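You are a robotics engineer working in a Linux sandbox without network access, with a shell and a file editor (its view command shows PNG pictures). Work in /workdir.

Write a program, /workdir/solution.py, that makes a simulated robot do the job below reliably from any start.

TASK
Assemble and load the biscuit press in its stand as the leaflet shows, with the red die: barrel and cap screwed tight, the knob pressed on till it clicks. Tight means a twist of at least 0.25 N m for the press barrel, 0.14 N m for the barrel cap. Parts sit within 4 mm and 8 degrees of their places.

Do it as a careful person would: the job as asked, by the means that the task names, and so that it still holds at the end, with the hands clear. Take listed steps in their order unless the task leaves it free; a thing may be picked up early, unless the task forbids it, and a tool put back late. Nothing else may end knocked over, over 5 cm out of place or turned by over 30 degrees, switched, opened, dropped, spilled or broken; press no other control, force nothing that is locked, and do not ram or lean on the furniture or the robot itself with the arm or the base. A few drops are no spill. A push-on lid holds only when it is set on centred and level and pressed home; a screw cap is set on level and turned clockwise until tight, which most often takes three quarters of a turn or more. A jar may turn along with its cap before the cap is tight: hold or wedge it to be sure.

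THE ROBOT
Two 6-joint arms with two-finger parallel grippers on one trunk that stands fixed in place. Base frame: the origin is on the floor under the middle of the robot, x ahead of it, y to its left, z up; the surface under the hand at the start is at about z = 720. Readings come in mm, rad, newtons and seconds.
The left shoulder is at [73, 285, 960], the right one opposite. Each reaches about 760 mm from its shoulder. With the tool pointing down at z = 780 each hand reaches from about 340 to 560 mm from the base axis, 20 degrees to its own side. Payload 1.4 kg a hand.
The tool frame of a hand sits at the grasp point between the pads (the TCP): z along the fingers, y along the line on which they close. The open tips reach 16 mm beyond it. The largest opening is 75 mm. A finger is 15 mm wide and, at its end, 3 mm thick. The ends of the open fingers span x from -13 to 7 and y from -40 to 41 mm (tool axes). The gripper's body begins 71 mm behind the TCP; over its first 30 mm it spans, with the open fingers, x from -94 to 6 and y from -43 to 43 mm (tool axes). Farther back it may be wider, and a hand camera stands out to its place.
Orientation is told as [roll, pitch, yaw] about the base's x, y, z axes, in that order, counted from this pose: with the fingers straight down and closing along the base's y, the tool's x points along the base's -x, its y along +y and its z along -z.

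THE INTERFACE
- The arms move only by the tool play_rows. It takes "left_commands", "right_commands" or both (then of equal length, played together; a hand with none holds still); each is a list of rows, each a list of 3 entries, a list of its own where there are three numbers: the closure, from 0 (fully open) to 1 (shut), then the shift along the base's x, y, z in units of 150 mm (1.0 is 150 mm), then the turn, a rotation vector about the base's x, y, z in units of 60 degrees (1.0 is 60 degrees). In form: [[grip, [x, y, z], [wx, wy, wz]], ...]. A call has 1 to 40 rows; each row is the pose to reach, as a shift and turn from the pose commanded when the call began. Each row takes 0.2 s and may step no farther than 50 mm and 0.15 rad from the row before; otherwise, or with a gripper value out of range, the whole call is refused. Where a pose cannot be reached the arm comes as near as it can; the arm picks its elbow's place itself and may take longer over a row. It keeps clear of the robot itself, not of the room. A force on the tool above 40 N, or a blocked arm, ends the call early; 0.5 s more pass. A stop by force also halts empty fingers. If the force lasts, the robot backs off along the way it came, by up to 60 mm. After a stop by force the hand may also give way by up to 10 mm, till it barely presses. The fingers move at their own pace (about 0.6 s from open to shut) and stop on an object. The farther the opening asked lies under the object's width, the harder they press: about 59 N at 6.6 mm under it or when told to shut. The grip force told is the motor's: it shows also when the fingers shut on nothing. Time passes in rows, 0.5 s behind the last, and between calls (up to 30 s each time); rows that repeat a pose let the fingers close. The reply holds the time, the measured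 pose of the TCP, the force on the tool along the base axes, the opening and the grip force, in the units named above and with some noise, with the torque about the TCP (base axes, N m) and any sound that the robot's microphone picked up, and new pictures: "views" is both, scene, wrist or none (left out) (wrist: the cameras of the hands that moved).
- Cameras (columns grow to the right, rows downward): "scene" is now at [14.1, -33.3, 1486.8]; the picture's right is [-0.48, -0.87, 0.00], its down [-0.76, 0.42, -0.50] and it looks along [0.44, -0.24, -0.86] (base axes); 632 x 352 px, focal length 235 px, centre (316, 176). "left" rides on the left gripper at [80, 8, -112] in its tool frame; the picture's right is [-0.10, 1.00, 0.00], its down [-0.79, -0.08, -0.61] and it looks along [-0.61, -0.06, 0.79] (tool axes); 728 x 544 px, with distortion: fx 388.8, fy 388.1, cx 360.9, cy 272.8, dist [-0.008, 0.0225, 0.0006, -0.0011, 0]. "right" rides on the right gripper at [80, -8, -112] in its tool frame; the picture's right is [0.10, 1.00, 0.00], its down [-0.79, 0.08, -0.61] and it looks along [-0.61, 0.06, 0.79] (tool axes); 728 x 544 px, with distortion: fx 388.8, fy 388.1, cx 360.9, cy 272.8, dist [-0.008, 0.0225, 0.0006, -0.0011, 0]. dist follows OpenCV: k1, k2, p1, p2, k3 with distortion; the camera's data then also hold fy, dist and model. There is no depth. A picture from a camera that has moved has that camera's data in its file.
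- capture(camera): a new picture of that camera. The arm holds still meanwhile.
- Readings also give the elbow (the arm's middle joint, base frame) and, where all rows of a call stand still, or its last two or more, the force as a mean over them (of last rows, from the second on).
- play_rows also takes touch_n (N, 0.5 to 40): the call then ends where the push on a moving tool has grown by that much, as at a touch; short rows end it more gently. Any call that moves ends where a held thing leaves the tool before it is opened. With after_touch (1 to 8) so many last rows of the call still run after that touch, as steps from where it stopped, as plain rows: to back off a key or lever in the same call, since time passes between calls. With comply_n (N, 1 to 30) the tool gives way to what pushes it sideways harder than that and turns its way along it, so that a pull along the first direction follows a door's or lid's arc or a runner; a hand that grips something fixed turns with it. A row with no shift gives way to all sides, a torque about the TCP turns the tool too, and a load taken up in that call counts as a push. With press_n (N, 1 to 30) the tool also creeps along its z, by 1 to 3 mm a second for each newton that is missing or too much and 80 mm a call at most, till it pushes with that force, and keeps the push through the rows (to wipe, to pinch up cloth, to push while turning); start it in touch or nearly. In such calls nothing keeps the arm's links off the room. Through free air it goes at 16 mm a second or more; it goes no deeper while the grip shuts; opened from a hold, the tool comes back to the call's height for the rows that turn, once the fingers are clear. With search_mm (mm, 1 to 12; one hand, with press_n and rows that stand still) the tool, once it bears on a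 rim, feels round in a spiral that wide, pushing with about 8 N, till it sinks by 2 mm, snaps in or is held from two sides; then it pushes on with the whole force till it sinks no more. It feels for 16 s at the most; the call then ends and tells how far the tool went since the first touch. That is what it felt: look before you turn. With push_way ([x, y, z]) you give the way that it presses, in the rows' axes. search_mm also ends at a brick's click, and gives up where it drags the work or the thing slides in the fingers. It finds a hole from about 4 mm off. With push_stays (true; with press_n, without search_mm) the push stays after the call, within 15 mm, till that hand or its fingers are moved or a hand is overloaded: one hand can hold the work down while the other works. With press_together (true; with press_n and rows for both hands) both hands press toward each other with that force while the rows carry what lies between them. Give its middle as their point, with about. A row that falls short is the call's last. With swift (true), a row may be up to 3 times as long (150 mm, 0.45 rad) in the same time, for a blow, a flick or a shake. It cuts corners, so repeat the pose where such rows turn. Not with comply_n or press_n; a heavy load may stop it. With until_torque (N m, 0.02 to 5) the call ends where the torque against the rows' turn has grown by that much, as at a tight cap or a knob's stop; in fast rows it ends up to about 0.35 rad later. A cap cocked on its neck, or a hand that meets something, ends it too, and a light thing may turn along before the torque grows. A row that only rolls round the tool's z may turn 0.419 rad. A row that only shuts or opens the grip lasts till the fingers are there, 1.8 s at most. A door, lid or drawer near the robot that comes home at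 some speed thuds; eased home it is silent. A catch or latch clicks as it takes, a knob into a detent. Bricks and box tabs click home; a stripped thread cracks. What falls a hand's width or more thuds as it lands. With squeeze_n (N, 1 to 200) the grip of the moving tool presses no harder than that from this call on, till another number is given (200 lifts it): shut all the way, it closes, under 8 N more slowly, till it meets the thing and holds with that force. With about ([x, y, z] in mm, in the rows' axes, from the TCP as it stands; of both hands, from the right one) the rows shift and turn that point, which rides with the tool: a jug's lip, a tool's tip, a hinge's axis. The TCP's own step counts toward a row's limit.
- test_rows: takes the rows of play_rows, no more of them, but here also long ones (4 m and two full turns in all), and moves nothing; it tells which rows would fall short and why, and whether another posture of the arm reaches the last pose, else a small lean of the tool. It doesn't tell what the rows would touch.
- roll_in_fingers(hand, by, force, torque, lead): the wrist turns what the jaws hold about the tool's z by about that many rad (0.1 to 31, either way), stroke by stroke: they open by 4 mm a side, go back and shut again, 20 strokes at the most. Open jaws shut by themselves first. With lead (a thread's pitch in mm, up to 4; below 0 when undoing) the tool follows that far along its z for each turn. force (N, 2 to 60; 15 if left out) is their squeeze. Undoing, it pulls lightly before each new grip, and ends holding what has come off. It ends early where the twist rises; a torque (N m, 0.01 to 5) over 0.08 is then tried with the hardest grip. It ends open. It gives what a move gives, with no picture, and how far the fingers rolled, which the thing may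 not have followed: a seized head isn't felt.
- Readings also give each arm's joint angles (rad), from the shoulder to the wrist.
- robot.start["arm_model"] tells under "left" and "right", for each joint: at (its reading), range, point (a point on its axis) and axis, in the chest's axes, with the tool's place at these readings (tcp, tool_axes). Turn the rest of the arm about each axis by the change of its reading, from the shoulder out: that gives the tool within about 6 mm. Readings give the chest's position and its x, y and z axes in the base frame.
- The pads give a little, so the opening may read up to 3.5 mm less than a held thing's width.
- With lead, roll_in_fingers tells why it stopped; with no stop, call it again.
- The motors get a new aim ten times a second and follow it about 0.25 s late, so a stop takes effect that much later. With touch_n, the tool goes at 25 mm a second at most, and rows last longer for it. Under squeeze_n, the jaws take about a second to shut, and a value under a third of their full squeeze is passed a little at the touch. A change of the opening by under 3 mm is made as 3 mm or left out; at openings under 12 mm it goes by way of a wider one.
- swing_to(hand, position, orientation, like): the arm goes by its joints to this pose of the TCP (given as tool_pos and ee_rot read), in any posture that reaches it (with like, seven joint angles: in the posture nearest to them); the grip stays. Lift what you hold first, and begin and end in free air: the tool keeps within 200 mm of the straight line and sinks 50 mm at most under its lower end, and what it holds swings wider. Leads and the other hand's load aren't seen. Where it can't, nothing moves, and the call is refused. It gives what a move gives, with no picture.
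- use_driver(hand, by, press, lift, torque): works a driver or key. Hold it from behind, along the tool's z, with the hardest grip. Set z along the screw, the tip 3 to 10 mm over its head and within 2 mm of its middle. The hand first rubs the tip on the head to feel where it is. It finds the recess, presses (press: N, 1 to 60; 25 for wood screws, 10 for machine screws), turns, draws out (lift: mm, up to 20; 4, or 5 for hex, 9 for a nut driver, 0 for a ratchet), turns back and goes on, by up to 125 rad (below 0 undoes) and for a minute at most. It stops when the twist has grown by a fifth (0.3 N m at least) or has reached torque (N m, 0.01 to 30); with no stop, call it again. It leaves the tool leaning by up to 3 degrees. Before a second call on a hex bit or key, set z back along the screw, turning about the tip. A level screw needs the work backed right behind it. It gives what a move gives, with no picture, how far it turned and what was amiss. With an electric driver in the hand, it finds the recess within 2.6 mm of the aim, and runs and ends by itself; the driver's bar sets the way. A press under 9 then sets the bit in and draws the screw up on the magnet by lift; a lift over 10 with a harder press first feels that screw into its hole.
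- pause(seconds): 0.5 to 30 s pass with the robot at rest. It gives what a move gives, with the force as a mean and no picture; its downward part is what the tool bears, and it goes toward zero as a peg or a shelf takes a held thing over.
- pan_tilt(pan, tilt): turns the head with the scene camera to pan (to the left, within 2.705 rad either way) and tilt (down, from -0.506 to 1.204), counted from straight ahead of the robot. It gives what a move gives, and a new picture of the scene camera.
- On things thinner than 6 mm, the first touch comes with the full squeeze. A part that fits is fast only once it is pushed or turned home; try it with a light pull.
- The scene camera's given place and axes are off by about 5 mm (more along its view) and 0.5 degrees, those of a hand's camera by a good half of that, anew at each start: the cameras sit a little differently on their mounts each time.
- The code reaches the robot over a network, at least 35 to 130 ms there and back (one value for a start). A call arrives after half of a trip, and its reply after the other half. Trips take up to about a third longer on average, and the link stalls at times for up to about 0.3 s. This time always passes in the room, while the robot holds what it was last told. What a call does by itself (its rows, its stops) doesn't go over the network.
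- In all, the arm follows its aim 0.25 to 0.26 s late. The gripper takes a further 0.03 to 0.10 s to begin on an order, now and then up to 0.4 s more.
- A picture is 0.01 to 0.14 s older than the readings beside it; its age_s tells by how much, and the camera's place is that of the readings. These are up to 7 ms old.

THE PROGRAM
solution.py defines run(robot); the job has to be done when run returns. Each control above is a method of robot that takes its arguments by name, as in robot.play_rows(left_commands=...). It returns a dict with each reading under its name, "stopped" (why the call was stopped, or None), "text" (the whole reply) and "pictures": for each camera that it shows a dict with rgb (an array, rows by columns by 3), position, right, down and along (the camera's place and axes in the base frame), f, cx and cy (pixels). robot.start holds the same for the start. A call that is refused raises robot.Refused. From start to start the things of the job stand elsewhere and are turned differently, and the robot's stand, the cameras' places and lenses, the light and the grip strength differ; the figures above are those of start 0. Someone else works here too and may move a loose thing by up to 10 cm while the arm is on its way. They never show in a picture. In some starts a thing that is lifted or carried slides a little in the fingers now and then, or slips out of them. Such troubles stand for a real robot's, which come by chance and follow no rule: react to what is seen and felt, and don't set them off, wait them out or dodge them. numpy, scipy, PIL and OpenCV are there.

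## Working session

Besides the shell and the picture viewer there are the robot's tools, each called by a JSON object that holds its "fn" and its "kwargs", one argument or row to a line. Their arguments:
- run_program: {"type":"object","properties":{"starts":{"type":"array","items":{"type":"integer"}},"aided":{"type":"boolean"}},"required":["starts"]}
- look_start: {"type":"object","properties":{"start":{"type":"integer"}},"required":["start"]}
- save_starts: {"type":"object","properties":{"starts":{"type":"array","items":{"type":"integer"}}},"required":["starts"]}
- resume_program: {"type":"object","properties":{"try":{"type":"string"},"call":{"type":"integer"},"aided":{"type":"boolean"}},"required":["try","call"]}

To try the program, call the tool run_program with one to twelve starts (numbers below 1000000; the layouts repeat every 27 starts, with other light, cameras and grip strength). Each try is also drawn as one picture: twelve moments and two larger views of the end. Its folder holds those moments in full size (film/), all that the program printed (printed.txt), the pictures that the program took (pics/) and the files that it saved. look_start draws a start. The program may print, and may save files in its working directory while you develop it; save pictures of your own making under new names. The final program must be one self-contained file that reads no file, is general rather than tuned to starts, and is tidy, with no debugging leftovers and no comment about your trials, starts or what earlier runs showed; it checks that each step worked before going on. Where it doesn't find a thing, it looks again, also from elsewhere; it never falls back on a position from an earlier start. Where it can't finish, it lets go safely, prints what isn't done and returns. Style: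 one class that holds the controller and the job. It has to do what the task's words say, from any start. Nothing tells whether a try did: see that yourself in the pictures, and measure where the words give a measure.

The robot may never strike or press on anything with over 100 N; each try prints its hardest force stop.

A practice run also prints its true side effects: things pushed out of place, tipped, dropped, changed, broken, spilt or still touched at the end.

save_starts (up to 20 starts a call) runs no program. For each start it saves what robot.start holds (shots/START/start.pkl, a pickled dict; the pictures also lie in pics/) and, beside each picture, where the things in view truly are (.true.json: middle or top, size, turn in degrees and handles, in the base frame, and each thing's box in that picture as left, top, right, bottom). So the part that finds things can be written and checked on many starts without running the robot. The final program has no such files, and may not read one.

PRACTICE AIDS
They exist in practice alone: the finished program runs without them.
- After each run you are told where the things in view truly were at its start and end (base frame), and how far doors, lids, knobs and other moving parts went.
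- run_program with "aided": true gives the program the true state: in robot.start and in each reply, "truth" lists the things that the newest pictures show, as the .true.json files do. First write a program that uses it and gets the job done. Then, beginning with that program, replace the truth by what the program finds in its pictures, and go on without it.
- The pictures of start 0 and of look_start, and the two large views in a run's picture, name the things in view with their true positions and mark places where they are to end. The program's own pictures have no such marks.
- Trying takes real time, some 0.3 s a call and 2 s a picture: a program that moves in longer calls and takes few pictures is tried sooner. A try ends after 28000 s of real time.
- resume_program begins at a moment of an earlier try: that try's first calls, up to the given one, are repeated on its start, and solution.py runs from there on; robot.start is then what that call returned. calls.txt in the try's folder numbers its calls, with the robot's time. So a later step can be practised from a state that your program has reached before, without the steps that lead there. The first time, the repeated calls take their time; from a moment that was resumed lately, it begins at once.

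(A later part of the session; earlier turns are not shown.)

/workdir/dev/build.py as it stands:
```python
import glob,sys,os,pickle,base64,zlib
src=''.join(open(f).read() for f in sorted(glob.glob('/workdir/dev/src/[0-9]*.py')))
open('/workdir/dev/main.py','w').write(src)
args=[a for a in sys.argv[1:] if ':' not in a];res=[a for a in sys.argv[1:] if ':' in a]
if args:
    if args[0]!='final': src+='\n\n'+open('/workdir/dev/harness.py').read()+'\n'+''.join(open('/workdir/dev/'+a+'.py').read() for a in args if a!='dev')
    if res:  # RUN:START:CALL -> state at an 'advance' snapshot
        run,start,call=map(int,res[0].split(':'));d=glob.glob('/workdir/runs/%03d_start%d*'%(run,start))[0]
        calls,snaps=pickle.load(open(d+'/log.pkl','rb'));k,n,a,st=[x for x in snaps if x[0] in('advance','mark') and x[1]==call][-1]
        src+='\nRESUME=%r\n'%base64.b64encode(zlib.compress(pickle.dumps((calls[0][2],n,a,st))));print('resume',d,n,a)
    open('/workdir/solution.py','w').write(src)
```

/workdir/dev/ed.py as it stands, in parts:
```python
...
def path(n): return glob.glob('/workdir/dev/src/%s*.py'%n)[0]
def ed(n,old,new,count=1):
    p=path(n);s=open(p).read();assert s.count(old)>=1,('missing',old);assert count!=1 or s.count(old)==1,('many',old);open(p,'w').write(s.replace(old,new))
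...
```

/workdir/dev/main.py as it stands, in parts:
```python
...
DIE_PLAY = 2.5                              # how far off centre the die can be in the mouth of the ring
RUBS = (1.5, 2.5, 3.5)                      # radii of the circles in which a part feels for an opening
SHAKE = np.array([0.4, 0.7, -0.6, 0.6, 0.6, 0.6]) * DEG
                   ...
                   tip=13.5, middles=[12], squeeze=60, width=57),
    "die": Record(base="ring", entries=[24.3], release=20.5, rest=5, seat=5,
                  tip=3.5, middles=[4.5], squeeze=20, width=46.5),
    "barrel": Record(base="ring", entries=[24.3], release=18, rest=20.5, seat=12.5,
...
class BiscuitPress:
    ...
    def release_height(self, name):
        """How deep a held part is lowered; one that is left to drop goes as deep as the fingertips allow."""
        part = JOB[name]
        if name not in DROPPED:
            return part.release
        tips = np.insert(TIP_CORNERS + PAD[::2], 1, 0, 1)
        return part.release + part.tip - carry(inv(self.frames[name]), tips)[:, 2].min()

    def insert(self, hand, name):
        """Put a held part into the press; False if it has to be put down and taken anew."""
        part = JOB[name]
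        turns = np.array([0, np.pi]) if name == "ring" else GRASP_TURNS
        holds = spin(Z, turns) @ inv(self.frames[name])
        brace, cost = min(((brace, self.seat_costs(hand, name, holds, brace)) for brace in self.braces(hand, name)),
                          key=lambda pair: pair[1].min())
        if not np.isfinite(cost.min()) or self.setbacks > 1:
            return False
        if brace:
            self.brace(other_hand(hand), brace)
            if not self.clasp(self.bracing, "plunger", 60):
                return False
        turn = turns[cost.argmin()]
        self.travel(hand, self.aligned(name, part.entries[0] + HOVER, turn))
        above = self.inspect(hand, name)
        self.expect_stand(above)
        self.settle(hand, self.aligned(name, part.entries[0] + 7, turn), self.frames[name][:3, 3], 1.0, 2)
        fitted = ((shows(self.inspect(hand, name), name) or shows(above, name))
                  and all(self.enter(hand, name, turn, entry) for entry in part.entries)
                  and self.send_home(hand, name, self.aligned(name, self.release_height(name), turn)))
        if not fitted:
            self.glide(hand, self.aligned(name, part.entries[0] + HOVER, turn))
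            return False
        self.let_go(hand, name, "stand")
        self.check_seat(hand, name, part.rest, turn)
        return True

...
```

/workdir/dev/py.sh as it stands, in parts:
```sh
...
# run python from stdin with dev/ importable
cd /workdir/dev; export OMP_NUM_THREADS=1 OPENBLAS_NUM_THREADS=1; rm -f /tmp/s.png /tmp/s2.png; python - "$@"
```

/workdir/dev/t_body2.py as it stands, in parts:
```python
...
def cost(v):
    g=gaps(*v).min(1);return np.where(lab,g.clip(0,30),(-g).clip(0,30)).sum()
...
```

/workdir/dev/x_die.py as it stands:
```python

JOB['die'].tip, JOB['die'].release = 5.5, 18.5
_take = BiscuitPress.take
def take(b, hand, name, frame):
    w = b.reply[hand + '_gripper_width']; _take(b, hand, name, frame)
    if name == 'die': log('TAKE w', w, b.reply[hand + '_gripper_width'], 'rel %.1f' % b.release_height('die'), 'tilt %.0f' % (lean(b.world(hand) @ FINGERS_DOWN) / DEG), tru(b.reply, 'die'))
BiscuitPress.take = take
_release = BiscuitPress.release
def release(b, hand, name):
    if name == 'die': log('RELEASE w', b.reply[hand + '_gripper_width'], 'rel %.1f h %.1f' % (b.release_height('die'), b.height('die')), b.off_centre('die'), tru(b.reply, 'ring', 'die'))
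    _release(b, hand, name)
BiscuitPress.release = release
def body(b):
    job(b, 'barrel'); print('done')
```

{"fn": "run_program", "kwargs": {
  "starts": [78,72,80,52,79,58,69,12],
  "aided": true
}}

```text
start 78: the program ran to its end; ended at 227 s after 90 calls; force stops 0; side effects: none; picture: runs/046_start78/film.png
truly, at the start (base frame, mm): press stand middle [461.0, -52.0, 744.0], turned -68.0 degrees; winged nose ring middle [573.0, 132.0, 742.0], turned -153.0 degrees; flower die middle [357.0, 80.0, 734.0], turned -84.0 degrees; dough log middle [582.0, -136.0, 765.0], turned -123.0 degrees; plunger middle [520.0, -284.0, 763.0], turned -118.0 degrees; press barrel middle [339.0, 304.0, 757.0], turned -83.0 degrees; barrel cap middle [337.0, -270.0, 739.0], turned -73.0 degrees; plunger knob middle [328.0, -124.0, 744.0], turned 170.0 degrees; white prep board middle [471.0, 39.0, 725.0], turned -91.0 degrees; sugared doughnut middle [478.0, -519.0, 888.0]; clover die middle [482.0, 304.0, 734.0], turned -91.0 degrees; sugared doughnut middle [570.0, -521.0, 888.0]; doughnut tray middle [525.0, -580.0, 878.0], turned -90.0 degrees; ring die middle [561.0, 277.0, 734.0], turned -91.0 degrees; cooking apple middle [421.0, -474.0, 666.0], turned -8.0 degrees
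truly, at the end (base frame, mm): press stand middle [461.0, -52.0, 744.0], turned -68.0 degrees; winged nose ring middle [461.0, -52.0, 758.0], turned 112.0 degrees; flower die middle [461.0, -51.0, 754.0], turned -101.0 degrees; dough log middle [582.0, -136.0, 765.0], turned -123.0 degrees; plunger middle [520.0, -284.0, 763.0], turned -118.0 degrees; press barrel middle [336.0, 299.0, 757.0], turned -119.0 degrees; barrel cap middle [337.0, -270.0, 739.0], turned -73.0 degrees; plunger knob middle [328.0, -124.0, 744.0], turned 170.0 degrees; white prep board middle [471.0, 39.0, 725.0], turned -91.0 degrees; clover die middle [482.0, 304.0, 734.0], turned -91.0 degrees; ring die middle [561.0, 277.0, 734.0], turned -91.0 degrees; pasta roller crank middle [803.0, -195.0, 928.0], turned to -0.0 degrees (shut 0.0, open 360.0); biscuit press leaflet middle [831.0, 148.0, 1006.0], turned -86.0 degrees
truly, parts that move: pasta roller crank turns from 0 (shut) to 360 (open) degrees: -0 at the start, -0 to -0 on the way, -0 at the end
done

start 72: the program ran to its end; ended at 228 s after 97 calls; force stops 0; side effects: none; picture: runs/046_start72/film.png
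truly, at the start (base frame, mm): press stand middle [477.0, -75.0, 744.0], turned -120.0 degrees; winged nose ring middle [412.0, 346.0, 742.0], turned -166.0 degrees; flower die middle [372.0, 216.0, 734.0], turned 43.0 degrees; dough log middle [466.0, -291.0, 765.0], turned -77.0 degrees; plunger middle [539.0, -341.0, 763.0], turned -82.0 degrees; press barrel middle [483.0, 97.0, 757.0], turned 173.0 degrees; barrel cap middle [364.0, 132.0, 739.0], turned 94.0 degrees; plunger knob middle [357.0, -251.0, 744.0], turned 128.0 degrees; clover die middle [479.0, 266.0, 734.0], turned -91.0 degrees; white prep board middle [468.0, 2.0, 725.0], turned -91.0 degrees; ring die middle [559.0, 240.0, 734.0], turned -91.0 degrees
truly, at the end (base frame, mm): press stand middle [478.0, -75.0, 744.0], turned -120.0 degrees; winged nose ring middle [477.0, -74.0, 758.0], turned -120.0 degrees; flower die middle [478.0, -75.0, 754.0], turned -72.0 degrees; dough log middle [466.0, -291.0, 765.0], turned -77.0 degrees; plunger middle [539.0, -341.0, 763.0], turned -82.0 degrees; press barrel middle [488.0, 132.0, 757.0], turned 83.0 degrees; barrel cap middle [364.0, 132.0, 739.0], turned 94.0 degrees; plunger knob middle [357.0, -251.0, 744.0], turned 128.0 degrees; white prep board middle [468.0, 2.0, 725.0], turned -91.0 degrees; sugared doughnut middle [478.0, -569.0, 888.0]; sugared doughnut middle [570.0, -571.0, 888.0]; doughnut tray middle [525.0, -630.0, 878.0], turned -90.0 degrees; pasta roller crank middle [803.0, -245.0, 928.0], turned to -0.0 degrees (shut 0.0, open 360.0); sugared doughnut middle [480.0, -688.0, 888.0]; cooking apple middle [421.0, -524.0, 666.0], turned -8.0 degrees; biscuit press leaflet middle [839.0, 91.0, 1007.0], turned -79.0 degrees
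truly, parts that move: pasta roller crank turns from 0 (shut) to 360 (open) degrees: -0 at the start, -0 to -0 on the way, -0 at the end
Looking for the ring again.
Looking for the barrel again.
done

start 80: the program ran to its end; ended at 192 s after 85 calls; force stops 0; side effects: none; picture: runs/046_start80/film.png
truly, at the start (base frame, mm): press stand middle [542.0, -115.0, 744.0], turned 155.0 degrees; winged nose ring middle [303.0, -105.0, 742.0], turned -73.0 degrees; flower die middle [446.0, 132.0, 734.0], turned -13.0 degrees; dough log middle [381.0, -417.0, 765.0], turned 73.0 degrees; plunger middle [457.0, -289.0, 763.0], turned 178.0 degrees; press barrel middle [359.0, 272.0, 757.0], turned 124.0 degrees; barrel cap middle [300.0, -358.0, 739.0], turned -19.0 degrees; plunger knob middle [377.0, -190.0, 744.0], turned -3.0 degrees; white prep board middle [428.0, -62.0, 725.0], turned -90.0 degrees; clover die middle [434.0, 203.0, 734.0], turned -90.0 degrees; ring die middle [514.0, 178.0, 734.0], turned -90.0 degrees; sugared doughnut middle [428.0, -619.0, 888.0]; sugared doughnut middle [520.0, -621.0, 888.0]
truly, at the end (base frame, mm): press stand middle [542.0, -115.0, 744.0], turned 155.0 degrees; winged nose ring middle [542.0, -115.0, 758.0], turned -26.0 degrees; flower die middle [543.0, -115.0, 754.0], turned -35.0 degrees; dough log middle [381.0, -417.0, 765.0], turned 73.0 degrees; plunger middle [457.0, -289.0, 763.0], turned 178.0 degrees; press barrel middle [388.0, 293.0, 757.0], turned 37.0 degrees; barrel cap middle [300.0, -358.0, 739.0], turned -19.0 degrees; plunger knob middle [377.0, -190.0, 744.0], turned -3.0 degrees; white prep board middle [428.0, -62.0, 725.0], turned -90.0 degrees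; pasta roller crank middle [753.0, -295.0, 928.0], turned to -0.0 degrees (shut 0.0, open 360.0); ring die middle [514.0, 178.0, 734.0], turned -90.0 degrees; biscuit press leaflet middle [790.0, 78.0, 1006.0], turned -83.0 degrees; clover die middle [434.0, 203.0, 734.0], turned -90.0 degrees; pasta roller front roll middle [920.0, -258.0, 1000.0], turned to 0.0 degrees (shut 0.0, open 360.0)
truly, parts that move: pasta roller crank turns from 0 (shut) to 360 (open) degrees: -0 at the start, -0 to -0 on the way, -0 at the end; pasta roller front roll turns from 0 (shut) to 360 (open) degrees: 0 at the start, 0 to 0 on the way, 0 at the end
done

start 52: the program ran to its end; ended at 229 s after 97 calls; force stops 0; side effects: none; picture: runs/046_start52/film.png
truly, at the start (base frame, mm): press stand middle [566.0, -344.0, 744.0], turned 170.0 degrees; winged nose ring middle [355.0, 21.0, 740.0], turned -88.0 degrees; flower die middle [427.0, 218.0, 734.0], turned -65.0 degrees; dough log middle [368.0, -309.0, 765.0], turned 64.0 degrees; plunger middle [373.0, -224.0, 763.0], turned 92.0 degrees; press barrel middle [550.0, 59.0, 757.0], turned -67.0 degrees; barrel cap middle [601.0, -145.0, 739.0], turned 107.0 degrees; plunger knob middle [391.0, -144.0, 744.0], turned 30.0 degrees; white prep board middle [505.0, -100.0, 725.0], turned -90.0 degrees; clover die middle [510.0, 165.0, 734.0], turned -90.0 degrees; ring die middle [590.0, 140.0, 734.0], turned -90.0 degrees
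truly, at the end (base frame, mm): press stand middle [566.0, -344.0, 744.0], turned 170.0 degrees; winged nose ring middle [566.0, -344.0, 758.0], turned 169.0 degrees; flower die middle [567.0, -344.0, 754.0], turned 156.0 degrees; dough log middle [368.0, -309.0, 765.0], turned 64.0 degrees; plunger middle [373.0, -224.0, 763.0], turned 92.0 degrees; press barrel middle [560.0, 25.0, 757.0], turned -74.0 degrees; barrel cap middle [601.0, -145.0, 739.0], turned 107.0 degrees; plunger knob middle [391.0, -144.0, 744.0], turned 30.0 degrees; white prep board middle [505.0, -100.0, 725.0], turned -90.0 degrees; pasta roller crank middle [853.0, -345.0, 928.0], turned to -0.0 degrees (shut 0.0, open 360.0); cooking apple middle [585.0, -617.0, 666.0], turned 2.0 degrees; sugared doughnut middle [528.0, -669.0, 888.0]; doughnut tray middle [575.0, -730.0, 878.0], turned -90.0 degrees; cooking apple basket middle [559.0, -718.0, 669.0], slid to 0.0 (shut 0.0, open 250.0); clover die middle [510.0, 165.0, 734.0], turned -90.0 degrees; cooking apple middle [479.0, -717.0, 666.0], turned -29.0 degrees
truly, parts that move: pasta roller crank turns from 0 (shut) to 360 (open) degrees: -0 at the start, -0 to -0 on the way, -0 at the end; cooking apple basket slides from 0 (shut) to 250 (open) mm: 0 at the start, 0 to 0 on the way, 0 at the end
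done

start 79: the program ran to its end; ended at 280 s after 114 calls; force stops 0; side effects: none; picture: runs/046_start79/film.png
truly, at the start (base frame, mm): press stand middle [566.0, -344.0, 744.0], turned 170.0 degrees; winged nose ring middle [355.0, 21.0, 740.0], turned -88.0 degrees; flower die middle [427.0, 218.0, 734.0], turned -65.0 degrees; dough log middle [368.0, -309.0, 765.0], turned 64.0 degrees; plunger middle [373.0, -224.0, 763.0], turned 92.0 degrees; press barrel middle [550.0, 59.0, 757.0], turned -67.0 degrees; barrel cap middle [601.0, -145.0, 739.0], turned 107.0 degrees; plunger knob middle [391.0, -144.0, 744.0], turned 30.0 degrees; white prep board middle [505.0, -100.0, 725.0], turned -90.0 degrees; clover die middle [510.0, 165.0, 734.0], turned -90.0 degrees; ring die middle [590.0, 140.0, 734.0], turned -90.0 degrees
truly, at the end (base frame, mm): press stand middle [566.0, -344.0, 744.0], turned 170.0 degrees; winged nose ring middle [566.0, -344.0, 758.0], turned 169.0 degrees; flower die middle [567.0, -344.0, 754.0], turned 167.0 degrees; dough log middle [368.0, -309.0, 765.0], turned 64.0 degrees; plunger middle [373.0, -224.0, 763.0], turned 92.0 degrees; press barrel middle [560.0, 25.0, 757.0], turned -74.0 degrees; barrel cap middle [601.0, -145.0, 739.0], turned 107.0 degrees; plunger knob middle [391.0, -144.0, 744.0], turned 30.0 degrees; white prep board middle [505.0, -100.0, 725.0], turned -90.0 degrees; pasta roller crank middle [853.0, -345.0, 928.0], turned to -0.0 degrees (shut 0.0, open 360.0); cooking apple middle [585.0, -617.0, 666.0], turned 2.0 degrees; sugared doughnut middle [528.0, -669.0, 888.0]; doughnut tray middle [575.0, -730.0, 878.0], turned -90.0 degrees; cooking apple basket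 middle [559.0, -718.0, 669.0], slid to 0.0 (shut 0.0, open 250.0); clover die middle [510.0, 165.0, 734.0], turned -90.0 degrees; cooking apple middle [479.0, -717.0, 666.0], turned -29.0 degrees
truly, parts that move: pasta roller crank turns from 0 (shut) to 360 (open) degrees: -0 at the start, -0 to -0 on the way, -0 at the end; cooking apple basket slides from 0 (shut) to 250 (open) mm: 0 at the start, 0 to 0 on the way, 0 at the end
Looking for the die again.
Looking for the barrel again.
done

start 58: the program ran to its end; ended at 185 s after 79 calls; force stops 0; side effects: none; picture: runs/046_start58/film.png
truly, at the start (base frame, mm): press stand middle [385.0, 0.0, 744.0], turned -90.0 degrees; winged nose ring middle [422.0, 153.0, 742.0], turned -97.0 degrees; flower die middle [548.0, 116.0, 734.0], turned 52.0 degrees; dough log middle [503.0, -80.0, 765.0], turned -6.0 degrees; plunger middle [245.0, -185.0, 758.0], turned -9.0 degrees; press barrel middle [302.0, 323.0, 757.0], turned -153.0 degrees; barrel cap middle [520.0, -164.0, 739.0], turned -60.0 degrees; plunger knob middle [400.0, -305.0, 744.0], turned 48.0 degrees; white prep board middle [405.0, 0.0, 725.0], turned -90.0 degrees; clover die middle [410.0, 265.0, 734.0], turned -90.0 degrees; ring die middle [490.0, 240.0, 734.0], turned -90.0 degrees; pasta roller crank middle [753.0, -245.0, 928.0], turned to -0.0 degrees (shut 0.0, open 360.0); cooking apple middle [371.0, -524.0, 666.0], turned -8.0 degrees
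truly, at the end (base frame, mm): press stand middle [385.0, 0.0, 744.0], turned -90.0 degrees; winged nose ring middle [385.0, 0.0, 758.0], turned -90.0 degrees; flower die middle [387.0, -1.0, 754.0], turned 7.0 degrees; dough log middle [503.0, -80.0, 765.0], turned -6.0 degrees; plunger middle [244.0, -185.0, 758.0], turned -9.0 degrees; press barrel middle [302.0, 323.0, 757.0], turned -64.0 degrees; barrel cap middle [520.0, -164.0, 739.0], turned -60.0 degrees; plunger knob middle [400.0, -305.0, 744.0], turned 48.0 degrees; white prep board middle [405.0, 0.0, 725.0], turned -90.0 degrees; clover die middle [410.0, 265.0, 734.0], turned -90.0 degrees; sugared doughnut middle [520.0, -571.0, 888.0]; doughnut tray middle [475.0, -630.0, 878.0], turned -90.0 degrees; sugared doughnut middle [430.0, -688.0, 888.0]; dough scraper middle [755.0, 37.0, 871.0], turned -77.0 degrees; cooking apple middle [371.0, -524.0, 666.0], turned -8.0 degrees; biscuit press leaflet middle [764.0, 78.0, 1005.0], turned -87.0 degrees
truly, parts that move: pasta roller crank turns from 0 (shut) to 360 (open) degrees: -0 at the start, -0 to -0 on the way, -0 at the end
done

start 69: the program ran to its end; ended at 250 s after 98 calls; force stops 0; side effects: none; picture: runs/046_start69/film.png
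truly, at the start (base frame, mm): press stand middle [398.0, 63.0, 744.0], turned -116.0 degrees; winged nose ring middle [356.0, 408.0, 742.0], turned 40.0 degrees; flower die middle [315.0, 240.0, 733.0], turned 8.0 degrees; dough log middle [534.0, 197.0, 765.0], turned 58.0 degrees; plunger middle [548.0, -227.0, 758.0], turned 52.0 degrees; press barrel middle [401.0, 270.0, 757.0], turned 82.0 degrees; barrel cap middle [420.0, -184.0, 739.0], turned 139.0 degrees; plunger knob middle [563.0, 29.0, 744.0], turned -32.0 degrees; sugared doughnut middle [478.0, -419.0, 888.0]; clover die middle [469.0, 420.0, 734.0], turned -91.0 degrees; ring die middle [548.0, 393.0, 734.0], turned -91.0 degrees; sugared doughnut middle [570.0, -421.0, 888.0]; white prep board middle [457.0, 155.0, 725.0], turned -91.0 degrees; cooking apple middle [421.0, -374.0, 666.0], turned -8.0 degrees; doughnut tray middle [525.0, -480.0, 878.0], turned -90.0 degrees
truly, at the end (base frame, mm): press stand middle [398.0, 63.0, 744.0], turned -116.0 degrees; winged nose ring middle [398.0, 63.0, 758.0], turned -116.0 degrees; flower die middle [396.0, 63.0, 754.0], turned -75.0 degrees; dough log middle [534.0, 197.0, 765.0], turned 58.0 degrees; plunger middle [548.0, -227.0, 758.0], turned 52.0 degrees; press barrel middle [470.0, 222.0, 757.0], turned 151.0 degrees; barrel cap middle [420.0, -184.0, 739.0], turned 139.0 degrees; plunger knob middle [563.0, 29.0, 744.0], turned -32.0 degrees; clover die middle [469.0, 420.0, 734.0], turned -91.0 degrees; sugared doughnut middle [478.0, -419.0, 888.0]; ring die middle [548.0, 393.0, 734.0], turned -91.0 degrees; white prep board middle [457.0, 155.0, 725.0], turned -91.0 degrees; sugared doughnut middle [480.0, -538.0, 888.0]; doughnut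 tray middle [525.0, -480.0, 878.0], turned -90.0 degrees; sugared doughnut middle [570.0, -421.0, 888.0]; sugared doughnut middle [571.0, -538.0, 888.0]
Looking for the barrel again.
done

start 12: the program ran to its end; ended at 168 s after 75 calls; force stops 0; side effects: none; picture: runs/046_start12/film.png
truly, at the start (base frame, mm): press stand middle [383.0, -109.0, 744.0], turned -89.0 degrees; winged nose ring middle [266.0, 12.0, 742.0], turned 5.0 degrees; flower die middle [362.0, 80.0, 734.0], turned -53.0 degrees; dough log middle [510.0, -156.0, 765.0], turned -78.0 degrees; plunger middle [325.0, -340.0, 763.0], turned -13.0 degrees; press barrel middle [524.0, -35.0, 757.0], turned 115.0 degrees; barrel cap middle [553.0, -269.0, 737.0], turned 163.0 degrees; plunger knob middle [266.0, -132.0, 744.0], turned -14.0 degrees; white prep board middle [403.0, -109.0, 725.0], turned -89.0 degrees; clover die middle [406.0, 156.0, 734.0], turned -89.0 degrees; ring die middle [486.0, 132.0, 734.0], turned -89.0 degrees
truly, at the end (base frame, mm): press stand middle [383.0, -109.0, 744.0], turned -89.0 degrees; winged nose ring middle [383.0, -109.0, 758.0], turned 90.0 degrees; flower die middle [382.0, -109.0, 754.0], turned -97.0 degrees; dough log middle [510.0, -156.0, 765.0], turned -78.0 degrees; plunger middle [325.0, -340.0, 763.0], turned -13.0 degrees; press barrel middle [491.0, -49.0, 757.0], turned -157.0 degrees; barrel cap middle [553.0, -269.0, 737.0], turned 163.0 degrees; plunger knob middle [266.0, -132.0, 744.0], turned -14.0 degrees; white prep board middle [403.0, -109.0, 725.0], turned -89.0 degrees; ring die middle [486.0, 132.0, 734.0], turned -89.0 degrees; clover die middle [406.0, 156.0, 734.0], turned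 -89.0 degrees; biscuit press leaflet middle [779.0, 11.0, 1006.0], turned -95.0 degrees
truly, parts that move: pasta roller crank turns from 0 (shut) to 360 (open) degrees: -0 at the start, -0 to -0 on the way, -0 at the end
Looking for the barrel again.
done
```

```bash
cd /workdir; for s in 78 72 80 52 79 58 69 12; do echo "== $s"; grep -E "TAKE|RELEASE|STOP|in_place die|(pick|enter \w+|rub|locate) die" runs/046_start$s/out.txt | cut -c1-150; done
```

```text
== 78
#63 t174 pick die R{hand=right cost=1.61 spots=()}
TAKE w 46.7 46.7 rel 19.5 tilt 7 di[356 78 759 y-84 t1]
#85 t222 enter right die 4.97 24.30 -> True 9.9s
RELEASE w 46.7 rel 46.1 h 21.1 [ 0.01 -0.75  0.  ] ri[461 -52 758 y112 t0] di[460 -52 771 y-101 t0]
   in_place die True xy [-0.  -0.1] h 4.5 lean 0.4 st[461 -52 744 y-68 t0] di[461 -51 754 y-101 t0]
== 72
#71 t171 pick die R{hand=left cost=2.73 spots=()}
TAKE w 46.8 46.8 rel 18.5 tilt 30 di[371 217 761 y43 t0]
#92 t223 enter left die 1.83 24.30 -> True 13.4s
RELEASE w 46.5 rel 44.6 h 19.6 [-0.71  0.15  0.  ] ri[477 -74 758 y-120 t0] di[477 -75 770 y-71 t1]
   in_place die True xy [0.2 0.1] h 5.2 lean 0.2 st[478 -75 744 y-120 t0] di[478 -75 754 y-72 t0]
== 80
#52 t132 pick die R{hand=right cost=2.73 spots=()}
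TAKE w 46.0 46.0 rel 17.8 tilt 29 di[444 131 756 y-6 t1]
#80 t186 enter right die 2.62 24.30 -> True 28.8s
RELEASE w 46.0 rel 44.1 h 18.5 [ 0.64 -0.59  0.  ] ri[542 -115 758 y-26 t0] di[543 -115 769 y-35 t0]
   in_place die True xy [ 0.3 -0.5] h 5.1 lean 0.1 st[542 -115 744 y155 t0] di[543 -115 754 y-35 t0]
== 52
#49 t131 pick die R{hand=left cost=5.03 spots=([414.   18.9 730. ]<0)}
TAKE w 47.0 47.0 rel 18.9 tilt 1 di[424 219 760 y-65 t0]
RELEASE w 47.0 rel 8.4 h -16.4 [-149.    365.29   -0.  ] ri[566 -344 758 y169 t0] di[415 20 735 y-147 t0]
#69 t171 pick die R{hand=right cost=1.93 spots=()}
TAKE w 46.2 46.2 rel 19.1 tilt 14 di[414 19 759 y-146 t0]
#92 t224 enter right die 3.14 24.30 -> True 13.0s
RELEASE w 46.2 rel 46.9 h 21.6 [-0.47 -0.29  0.  ] ri[566 -344 758 y169 t0] di[566 -345 771 y156 t0]
   in_place die True xy [-0. -0.] h 5.0 lean 0.2 st[566 -344 744 y170 t0] di[567 -344 754 y156 t0]
== 79
#50 t140 pick die R{hand=left cost=5.04 spots=([413.4 -40.4 730. ]<0)}
TAKE w 46.8 46.8 rel 19.5 tilt 1 di[426 218 761 y-65 t1]
RELEASE w 46.8 rel 9.8 h -15.3 [-148.82  303.73   -0.  ] ri[566 -344 758 y170 t0] di[416 -41 735 y-178 t1]
#71 t184 pick die R{hand=right cost=1.94 spots=()}
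#76 t200 locate die
#85 t220 pick die R{hand=right cost=1.95 spots=()}
TAKE w 46.8 46.8 rel 20.6 tilt 14 di[469 21 759 y179 t0]
#109 t274 enter right die 3.93 24.30 -> True 14.0s
RELEASE w 46.8 rel 47.1 h 22.0 [-0.19 -0.81  0.  ] ri[566 -344 758 y169 t0] di[567 -345 772 y165 t0]
   in_place die True xy [-0.  -0.1] h 4.7 lean 0.1 st[566 -344 744 y170 t0] di[567 -344 754 y167 t0]
== 58
#56 t143 pick die R{hand=left cost=3.14 spots=()}
TAKE w 46.1 46.1 rel 19.1 tilt 13 di[550 117 755 y54 t21]
#74 t180 enter left die 3.93 24.30 -> True 5.0s
RELEASE w 46.1 rel 44.3 h 19.5 [ 0.51 -0.73  0.  ] ri[386 0 758 y-90 t0] di[386 -1 770 y8 t1]
   in_place die True xy [0.4 0.2] h 5.0 lean 0.3 st[385 0 744 y-90 t0] di[387 -1 754 y7 t0]
== 69
#52 t142 pick die R{hand=left cost=2.42 spots=()}
TAKE w 46.5 46.5 rel 22.4 tilt 5 di[313 240 762 y9 t22]
   #81 rub die x3 23.6 -> 24.6 (23.5) st[398 63 744 y-116 t0] di[397 62 775 y-77 t3]
#88 t231 enter left die 3.67 24.30 -> True 87.3s
RELEASE w 46.5 rel 47.9 h 23.1 [ 0.38 -0.05  0.  ] ri[397 63 758 y-116 t0] di[398 63 774 y-76 t3]
   in_place die True xy [-1.   1.3] h 4.9 lean 0.2 st[398 63 744 y-116 t0] di[396 63 754 y-75 t0]
== 12
#47 t122 pick die R{hand=right cost=1.61 spots=()}
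TAKE w 46.5 46.5 rel 18.3 tilt 7 di[360 78 757 y-53 t1]
#65 t154 enter right die 2.09 24.30 -> True 4.4s
RELEASE w 46.5 rel 45.0 h 20.2 [0.24 0.27 0.  ] ri[383 -109 758 y90 t0] di[384 -109 770 y-98 t0]
   in_place die True xy [-0.2  0.4] h 2.6 lean 0.5 st[383 -109 744 y-89 t0] di[382 -109 754 y-97 t0]
```

```bash
cd /workdir/dev; ./py.sh <<'E'
import sys;sys.path.insert(0,'/workdir/dev')
from ed import *
ed(4,'''entries=[24.3], release=20.5, rest=5, seat=5,
                  tip=3.5,''','''entries=[24.3], release=19, rest=5, seat=5,
                  tip=5,''')
ed(4,'''RUBS = (1.5''','''DIE_DEPTH = 22.0                            # let go any higher, it could tip on the rim and jam
RUBS = (1.5''')
ed(8,'''        if not np.isfinite(cost.min()) or self.setbacks > 1:
            return False
''','''        shallow = name == "die" and self.release_height(name) > DIE_DEPTH
        if not np.isfinite(cost.min()) or self.setbacks > 1 or shallow:
            return False
''')
E
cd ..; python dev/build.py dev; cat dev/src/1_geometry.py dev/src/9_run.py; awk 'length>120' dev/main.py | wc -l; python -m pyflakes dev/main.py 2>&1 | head
```

```text
"""Assemble and load the biscuit press: ring, red die, barrel, dough, plunger, cap, knob.

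Every picture is matched against edge models of the parts. One Kalman filter holds the poses
of the parts together with the errors of both arms and of the cameras, so the robot calibrates
itself while it works. Grasps and paths are planned against the filter's world. Lengths are in
mm, angles in rad; a pose is a 4 x 4 matrix, and most helpers also take stacks of poses.
"""
from contextlib import suppress
from functools import cache
from itertools import product
from types import SimpleNamespace as Record

import cv2
import numpy as np
from numpy.linalg import inv, norm, solve
from scipy.spatial import ConvexHull
from scipy.spatial.transform import Rotation

cv2.setNumThreads(1)

DEG = np.pi / 180
X, Y, Z = np.eye(3)
CHANCE = np.random.default_rng(0)


# ---------------------------------------------------------------- poses

def pose(shift=(0, 0, 0), turn=(0, 0, 0)):
    """The pose with this shift and rotation vector."""
    shift, turn = np.broadcast_arrays(np.asarray(shift, float), np.asarray(turn, float))
    out = np.zeros(shift.shape[:-1] + (4, 4))
    matrices = Rotation.from_rotvec(turn.reshape(-1, 3).copy()).as_matrix()
    out[..., :3, :3] = matrices.reshape(shift.shape + (3,))
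    out[..., :3, 3] = shift
    out[..., 3, 3] = 1
    return out


def spin(axis, angle):
    return pose(turn=np.multiply.outer(angle, axis))


def slide(axis, length):
    return pose(np.multiply.outer(length, axis))


def nudge(step):
    """The pose of a six-vector: shift, then rotation vector."""
    return pose(step[..., :3], step[..., 3:])


def twist(frame):
    """The six-vector of a pose; undoes nudge."""
    return np.concatenate([frame[..., :3, 3], Rotation.from_matrix(frame[..., :3, :3]).as_rotvec()], -1)


def carry(frame, points):
    """Points of a frame, expressed in its parent."""
    return points @ frame[..., :3, :3].swapaxes(-1, -2) + frame[..., None, :3, 3]


def adjoint(frame):
    """Matrix that expresses a small motion of a frame in its parent's coordinates."""
    out = np.zeros((6, 6))
    out[:3, :3] = out[3:, 3:] = frame[:3, :3]
    out[:3, 3:] = np.cross(frame[:3, 3], frame[:3, :3].T).T
    return out


def spread(shift, turn):
    """Covariance of a pose from standard deviations in mm and degrees."""
    return np.diag(np.r_[np.ones(3) * shift, np.ones(3) * turn * DEG] ** 2)


def lean(frame):
    """Angle between a frame's z axis and the vertical."""
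    return np.arccos(np.clip(frame[..., 2, 2], -1, 1))


def level(frame, height):
    """The upright pose at this height that is nearest to a pose."""
    return pose((*frame[:2, 3], height), Z * np.arctan2(frame[1, 0], frame[0, 0]))


def pose_gap(first, second):
    """How far poses differ in mm, with a degree counting for about as much as a mm."""
    return norm((first - second)[..., :3, :] * (42, 42, 42, 1), axis=(-2, -1))


def bearing(frame):
    """How far a frame is turned clockwise about the z axis, from -1 rad on."""
    return (np.arctan2(frame[0, 1], frame[0, 0]) + 1) % (2 * np.pi) - 1


def in_steps(start, tools):
    """The poses of a path, with more put in wherever a step would be too long for one row."""
    path = [start]
    for tool in tools:
        move = twist(inv(path[-1]) @ tool)
        count = int(max(norm(move[:3]) / 46, norm(move[3:]) / 0.145)) + 1
        path.extend(path[-1] @ nudge(np.outer(np.arange(1, count + 1) / count, move)))
    return np.array(path[1:])


# ---------------------------------------------------------------- arms

SIDE = {"left": 1, "right": -1}
FINGERS_DOWN = spin(Y, np.pi)
JOINT_OFFSETS = [(0, 0, 0), (20, 0, 0), (0, 0, 264), (245, 0, 60), (0, 0, -74), (0, 0, 0)]
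JOINT_AXES = np.array([Z, Y, Y, Y, X, Z])
JOINT_ZEROS = np.array([0, 0, -np.pi / 2, -np.pi / 2, 0, 0])
JOINT_MIN = np.array([-2.0, -1.535, 0.35, -1.535, -1.535, -2.059])
JOINT_MAX = np.array([2.0, 2.059, 3.054, 1.535, 1.535, 2.059])
JOINT_FLEX = np.array([0, 0.04, 0.02, 0.45, 1.0, 0]) * DEG     # per N m of load
JOINT_GIVE = 1 / np.array([80, 80, 80, 10, 10, 10])             # of the motors, per N m
JOINT_FRICTION = np.array([0.17, 0.42, 0.28, 0.33, 0.22, 0.19]) * DEG     # how far a joint trails its aim
SHOULDER_PLAY = 0.12 * DEG
TOOL = pose((-44, 0, -166.3)) @ FINGERS_DOWN
LINK_MASSES = [(1, (0, 0, 132), 1.5), (2, (122, 0, 30), 1.0), (3, (0, 0, -37), 0.8),
               (5, (0, 0, -41), 0.7), (5, (-124, 0, -55), 0.1)]    # joint, centre, kg


def shoulder(hand):
    return np.array([60, 300.0 * SIDE[hand], 960])


def joint_frames(hand, joints, errors=None):
    """Poses of the six joints after their turns; errors are extra poses ahead of each joint."""
    frame, frames = pose(shoulder(hand)), []
    for j in range(6):
        frame = frame @ pose(JOINT_OFFSETS[j])
        if errors is not None:
            frame = frame @ errors[j]
        frame = frame @ spin(JOINT_AXES[j], joints[..., j] + JOINT_ZEROS[j])
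        frames.append(frame)
    return frames


def forward(hand, joints):
    """Tool pose of the ideal arm, as the robot reads and is commanded."""
    return joint_frames(hand, joints)[-1] @ TOOL


def backward(hand, tool):
    """Joint angles of the ideal arm for a tool pose; out of reach, the elbow leaves its range."""
    flange = tool @ inv(TOOL)
    wrist = flange[..., :3, 3] - shoulder(hand)
    swing = np.arctan2(wrist[..., 1], wrist[..., 0])
    rest = spin(Z, -swing) @ flange
    pitch = np.arctan2(rest[..., 0, 2], rest[..., 2, 2])
    out = np.hypot(wrist[..., 0], wrist[..., 1]) - 20 + 74 * np.sin(pitch)
    up = wrist[..., 2] + 74 * np.cos(pitch)
    upper, fore = 264, np.hypot(245, 60)
    bend = np.arccos(np.clip((out**2 + up**2 - upper**2 - fore**2) / (2 * upper * fore), -1, 1))
    lift = np.arctan2(out, up) - np.arctan2(fore * np.sin(bend), upper + fore * np.cos(bend))
    elbow = bend + np.arctan2(60, 245)
    return np.stack([swing, lift, elbow, pitch + np.pi - lift - elbow,
                     np.arcsin(np.clip(-rest[..., 1, 2], -1, 1)),
                     np.arctan2(rest[..., 1, 0], rest[..., 1, 1])], -1)


def joint_room(joints):
    """Angle left to the nearest joint limit."""
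    return np.minimum(joints - JOINT_MIN, JOINT_MAX - joints).min(-1)


def stretch(joints):
    """From 0 to 1 as the elbow straightens; near full reach the readings are far less true."""
    return np.clip((0.95 - joints[..., 2]) / 0.6, 0, 1)


def jacobian(hand, joints, point):
    """Per joint: how its turn moves a point of the tool (m) and turns the tool."""
    frames = np.array(joint_frames(hand, joints))
    axes = (frames[:, :3, :3] @ JOINT_AXES[:, :, None])[:, :, 0]
    return np.c_[np.cross(axes, point - frames[:, :3, 3]) / 1000, axes]


def sag(hand, joints):
    """How far the arm's own weight bends each joint beyond its reading."""
    frames, torque = joint_frames(hand, joints), np.zeros(np.shape(joints))
    for link, centre, mass in LINK_MASSES:
        centre = frames[link][..., :3, :] @ (*centre, 1)
        for j in range(1, link + 1):
            arm, axis = centre - frames[j][..., :3, 3], frames[j][..., :3, :3] @ JOINT_AXES[j]
            torque[..., j] += 9.81e-3 * mass * (arm[..., 0] * axis[..., 1] - arm[..., 1] * axis[..., 0])
    return torque * JOINT_FLEX


def finger_hulls(width):
    """Corner points of the convex pieces of the gripper, in the tool frame."""
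    tip = [(5.5, 0, 16), (5.9, 2.6, 16.3), (-8.2, 0, 15), (-8.2, 2.6, 15)]
    middle = [(6, 0, -11.5), (6.1, 7.4, -11.5), (-31, 0, -11.5), (-31, 4, -11.5)]
    root = [(6.4, 0, -50), (6.4, 23.2, -50), (-64, 0, -50), (-64, 20, -50)]
    plate = list(product((-94, 9), (-3, 25), (-72, -60)))
    pieces = [(np.array(piece, float) + (0, width / 2, 0)) * (1, side, 1)
              for piece in (tip + middle, middle + root, root + plate) for side in (1, -1)]
    return pieces + [np.array(list(product((-94, 9), (-44, 44), (-101, -60))), float)]


def hand_balls(width):
    """Balls (x, y, z, radius) that fill the gripper, its camera and the wrist."""
    finger = [(3.7, 1.5, 14.5, 1.7), (-1.5, 1.5, 14.2, 1.7), (-6.6, 1.5, 13.5, 1.7)]
    for z, thick, back in ((8, 4, -14), (0, 5.4, -21), (-11, 7.4, -31), (-23, 12, -41),
                           (-36, 17, -52), (-52, 23, -68)):
        finger += [(x, thick / 2, z, thick / 2) for x in np.linspace(6 - thick / 2, back + thick / 2, 4)]
    finger += [(x, y, -68, 7) for x in np.linspace(-88, 3, 6) for y in (2, 18)]
    finger = np.array(finger) + (0, width / 2, 0, 0)
    body = [(x, y, -80, 16) for x in np.linspace(-80, -8, 4) for y in (-29, 0, 29)]
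    body += [(-44, 0, -120, 42), (-44, 0, -166, 42), (20, 0, -119, 15), (50, 0, -119, 15)]
    body += [(85, y, -118.5, 17) for y in (-8, 8)]
    return np.vstack([finger, finger * (1, -1, 1, 1), body])


def upper_arm(frames):
    """Centres of balls along the upper arm."""
    root, elbow = frames[1][..., None, :3, 3], frames[2][..., None, :3, 3]
    return root + np.linspace(0, 1, 8)[:, None] * (elbow - root)


def forearm(frames):
    """Centres of balls along the forearm, and in the motor that stands out from the wrist."""
    elbow, wrist = frames[2][..., None, :3, 3], frames[3][..., None, :3, 3]
    motor = carry(frames[3], np.array([[68.0, 0, -74]]))
    return np.concatenate([wrist + np.linspace(0, 1, 5)[:, None] * (elbow - wrist), motor], -2)


def other_hand(hand):
    return "left" if hand == "right" else "right"


def between(route, *counts):
    """Postures along the legs of a route, so many on each leg."""
    counts = np.broadcast_to(counts, len(route) - 1)
    return np.vstack([np.linspace(a, b, n, endpoint=False) for a, b, n in zip(route, route[1:], counts)] + [route[-1]])



def run(robot):
    BiscuitPress(robot).run()
0
python3.13: No module named pyflakes
```

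```bash
cd /workdir; sed -i "/^JOB\['die'\].tip/d" dev/x_die.py; python dev/build.py x_die
```

```text
(no output)
```

{"fn": "run_program", "kwargs": {
  "starts": [69,42,15,58],
  "aided": true
}}

```text
start 69: the program ran to its end; ended at 260 s after 107 calls; force stops 0; side effects: none; picture: runs/047_start69/film.png
truly, at the start (base frame, mm): press stand middle [398.0, 63.0, 744.0], turned -116.0 degrees; winged nose ring middle [356.0, 408.0, 742.0], turned 40.0 degrees; flower die middle [315.0, 240.0, 733.0], turned 8.0 degrees; dough log middle [534.0, 197.0, 765.0], turned 58.0 degrees; plunger middle [548.0, -227.0, 758.0], turned 52.0 degrees; press barrel middle [401.0, 270.0, 757.0], turned 82.0 degrees; barrel cap middle [420.0, -184.0, 739.0], turned 139.0 degrees; plunger knob middle [563.0, 29.0, 744.0], turned -32.0 degrees; sugared doughnut middle [478.0, -419.0, 888.0]; clover die middle [469.0, 420.0, 734.0], turned -91.0 degrees; ring die middle [548.0, 393.0, 734.0], turned -91.0 degrees; sugared doughnut middle [570.0, -421.0, 888.0]; white prep board middle [457.0, 155.0, 725.0], turned -91.0 degrees; cooking apple middle [421.0, -374.0, 666.0], turned -8.0 degrees; doughnut tray middle [525.0, -480.0, 878.0], turned -90.0 degrees
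truly, at the end (base frame, mm): press stand middle [398.0, 63.0, 744.0], turned -116.0 degrees; winged nose ring middle [397.0, 63.0, 758.0], turned 64.0 degrees; flower die middle [398.0, 62.0, 754.0], turned -94.0 degrees; plunger middle [548.0, -227.0, 758.0], turned 52.0 degrees; press barrel middle [402.0, 270.0, 757.0], turned -19.0 degrees; barrel cap middle [420.0, -184.0, 739.0], turned 139.0 degrees; plunger knob middle [563.0, 29.0, 744.0], turned -32.0 degrees; white prep board middle [457.0, 155.0, 725.0], turned -91.0 degrees; sugared doughnut middle [478.0, -419.0, 888.0]; sugared doughnut middle [480.0, -538.0, 888.0]; doughnut tray middle [525.0, -480.0, 878.0], turned -90.0 degrees; sugared doughnut middle [570.0, -421.0, 888.0]; sugared doughnut middle [571.0, -538.0, 888.0]; cooking apple middle [421.0, -374.0, 666.0], turned -8.0 degrees; ring die middle [548.0, 393.0, 734.0], turned -91.0 degrees; clover die middle [469.0, 420.0, 734.0], turned -91.0 degrees
Looking for the ring again.
done

start 42: the program ran to its end; ended at 519 s after 211 calls; force stops 0; side effects: none; picture: runs/047_start42/film.png
truly, at the start (base frame, mm): press stand middle [398.0, 63.0, 744.0], turned -116.0 degrees; winged nose ring middle [356.0, 408.0, 742.0], turned 40.0 degrees; flower die middle [315.0, 240.0, 733.0], turned 8.0 degrees; dough log middle [534.0, 197.0, 765.0], turned 58.0 degrees; plunger middle [548.0, -227.0, 758.0], turned 52.0 degrees; press barrel middle [401.0, 270.0, 757.0], turned 82.0 degrees; barrel cap middle [420.0, -184.0, 739.0], turned 139.0 degrees; plunger knob middle [563.0, 29.0, 744.0], turned -32.0 degrees; white prep board middle [457.0, 155.0, 725.0], turned -91.0 degrees; clover die middle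 [469.0, 420.0, 734.0], turned -91.0 degrees; ring die middle [548.0, 393.0, 734.0], turned -91.0 degrees; cooking apple middle [421.0, -374.0, 666.0], turned -8.0 degrees; sugared doughnut middle [570.0, -421.0, 888.0]; doughnut tray middle [525.0, -480.0, 878.0], turned -90.0 degrees; biscuit press leaflet middle [805.0, 275.0, 1005.0], turned -93.0 degrees; cooking apple middle [535.0, -367.0, 666.0], turned 2.0 degrees
truly, at the end (base frame, mm): press stand middle [398.0, 64.0, 744.0], turned -116.0 degrees; winged nose ring middle [397.0, 64.0, 758.0], turned -117.0 degrees; flower die middle [398.0, 65.0, 754.0], turned 54.0 degrees; dough log middle [534.0, 197.0, 765.0], turned 58.0 degrees; plunger middle [548.0, -228.0, 758.0], turned 53.0 degrees; press barrel middle [401.0, 270.0, 757.0], turned -19.0 degrees; barrel cap middle [420.0, -184.0, 739.0], turned 139.0 degrees; plunger knob middle [563.0, 29.0, 744.0], turned -32.0 degrees; white prep board middle [457.0, 155.0, 725.0], turned -91.0 degrees; sugared doughnut middle [478.0, -419.0, 888.0]; sugared doughnut middle [480.0, -538.0, 888.0]; doughnut tray middle [525.0, -480.0, 878.0], turned -90.0 degrees; sugared doughnut middle [570.0, -421.0, 888.0]; sugared doughnut middle [571.0, -538.0, 888.0]; cooking apple middle [421.0, -374.0, 666.0], turned -8.0 degrees; cooking apple middle [429.0, -467.0, 666.0], turned -29.0 degrees
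done

start 15: the program ran to its end; ended at 241 s after 99 calls; force stops 0; side effects: none; picture: runs/047_start15/film.png
truly, at the start (base frame, mm): press stand middle [398.0, 63.0, 744.0], turned -116.0 degrees; winged nose ring middle [356.0, 408.0, 742.0], turned 40.0 degrees; flower die middle [315.0, 240.0, 733.0], turned 8.0 degrees; dough log middle [534.0, 197.0, 765.0], turned 58.0 degrees; plunger middle [548.0, -227.0, 758.0], turned 52.0 degrees; press barrel middle [401.0, 270.0, 757.0], turned 82.0 degrees; barrel cap middle [420.0, -184.0, 739.0], turned 139.0 degrees; plunger knob middle [563.0, 29.0, 744.0], turned -32.0 degrees; white prep board middle [457.0, 155.0, 725.0], turned -91.0 degrees; sugared doughnut middle [478.0, -419.0, 888.0]; sugared doughnut middle [570.0, -421.0, 888.0]; clover die middle [469.0, 420.0, 734.0], turned -91.0 degrees; doughnut tray middle [525.0, -480.0, 878.0], turned -90.0 degrees; ring die middle [548.0, 393.0, 734.0], turned -91.0 degrees; cooking apple middle [421.0, -374.0, 666.0], turned -8.0 degrees; sugared doughnut middle [480.0, -538.0, 888.0]
truly, at the end (base frame, mm): press stand middle [398.0, 63.0, 744.0], turned -116.0 degrees; winged nose ring middle [398.0, 63.0, 758.0], turned -117.0 degrees; flower die middle [398.0, 62.0, 754.0], turned -73.0 degrees; plunger middle [548.0, -227.0, 758.0], turned 52.0 degrees; press barrel middle [401.0, 270.0, 757.0], turned -19.0 degrees; barrel cap middle [420.0, -184.0, 739.0], turned 139.0 degrees; plunger knob middle [563.0, 29.0, 744.0], turned -32.0 degrees; white prep board middle [457.0, 155.0, 725.0], turned -91.0 degrees; sugared doughnut middle [478.0, -419.0, 888.0]; sugared doughnut middle [480.0, -538.0, 888.0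]; doughnut tray middle [525.0, -480.0, 878.0], turned -90.0 degrees; sugared doughnut middle [570.0, -421.0, 888.0]; sugared doughnut middle [571.0, -538.0, 888.0]; cooking apple middle [421.0, -374.0, 666.0], turned -8.0 degrees; ring die middle [548.0, 393.0, 734.0], turned -91.0 degrees; clover die middle [469.0, 420.0, 734.0], turned -91.0 degrees
done

start 58: the program ran to its end; ended at 223 s after 97 calls; force stops 0; side effects: none; picture: runs/047_start58/film.png
truly, at the start (base frame, mm): press stand middle [385.0, 0.0, 744.0], turned -90.0 degrees; winged nose ring middle [422.0, 153.0, 742.0], turned -97.0 degrees; flower die middle [548.0, 116.0, 734.0], turned 52.0 degrees; dough log middle [503.0, -80.0, 765.0], turned -6.0 degrees; plunger middle [245.0, -185.0, 758.0], turned -9.0 degrees; press barrel middle [302.0, 323.0, 757.0], turned -153.0 degrees; barrel cap middle [520.0, -164.0, 739.0], turned -60.0 degrees; plunger knob middle [400.0, -305.0, 744.0], turned 48.0 degrees; white prep board middle [405.0, 0.0, 725.0], turned -90.0 degrees; clover die middle [410.0, 265.0, 734.0], turned -90.0 degrees; ring die middle [490.0, 240.0, 734.0], turned -90.0 degrees; pasta roller crank middle [753.0, -245.0, 928.0], turned to -0.0 degrees (shut 0.0, open 360.0); cooking apple middle [371.0, -524.0, 666.0], turned -8.0 degrees
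truly, at the end (base frame, mm): press stand middle [385.0, 0.0, 744.0], turned -90.0 degrees; winged nose ring middle [385.0, 0.0, 758.0], turned -90.0 degrees; flower die middle [384.0, 1.0, 754.0], turned 10.0 degrees; dough log middle [503.0, -80.0, 765.0], turned -6.0 degrees; plunger middle [244.0, -185.0, 758.0], turned -9.0 degrees; press barrel middle [302.0, 323.0, 757.0], turned -63.0 degrees; barrel cap middle [520.0, -164.0, 739.0], turned -60.0 degrees; plunger knob middle [400.0, -305.0, 744.0], turned 48.0 degrees; white prep board middle [405.0, 0.0, 725.0], turned -90.0 degrees; sugared doughnut middle [428.0, -569.0, 888.0]; ring die middle [490.0, 240.0, 734.0], turned -90.0 degrees; clover die middle [410.0, 265.0, 734.0], turned -90.0 degrees; sugared doughnut middle [520.0, -571.0, 888.0]; doughnut tray middle [475.0, -630.0, 878.0], turned -90.0 degrees; sugared doughnut middle [430.0, -688.0, 888.0]; cooking apple middle [371.0, -524.0, 666.0], turned -8.0 degrees
truly, parts that move: pasta roller crank turns from 0 (shut) to 360 (open) degrees: -0 at the start, -0 to -0 on the way, -0 at the end
Looking for the die again.
done
```

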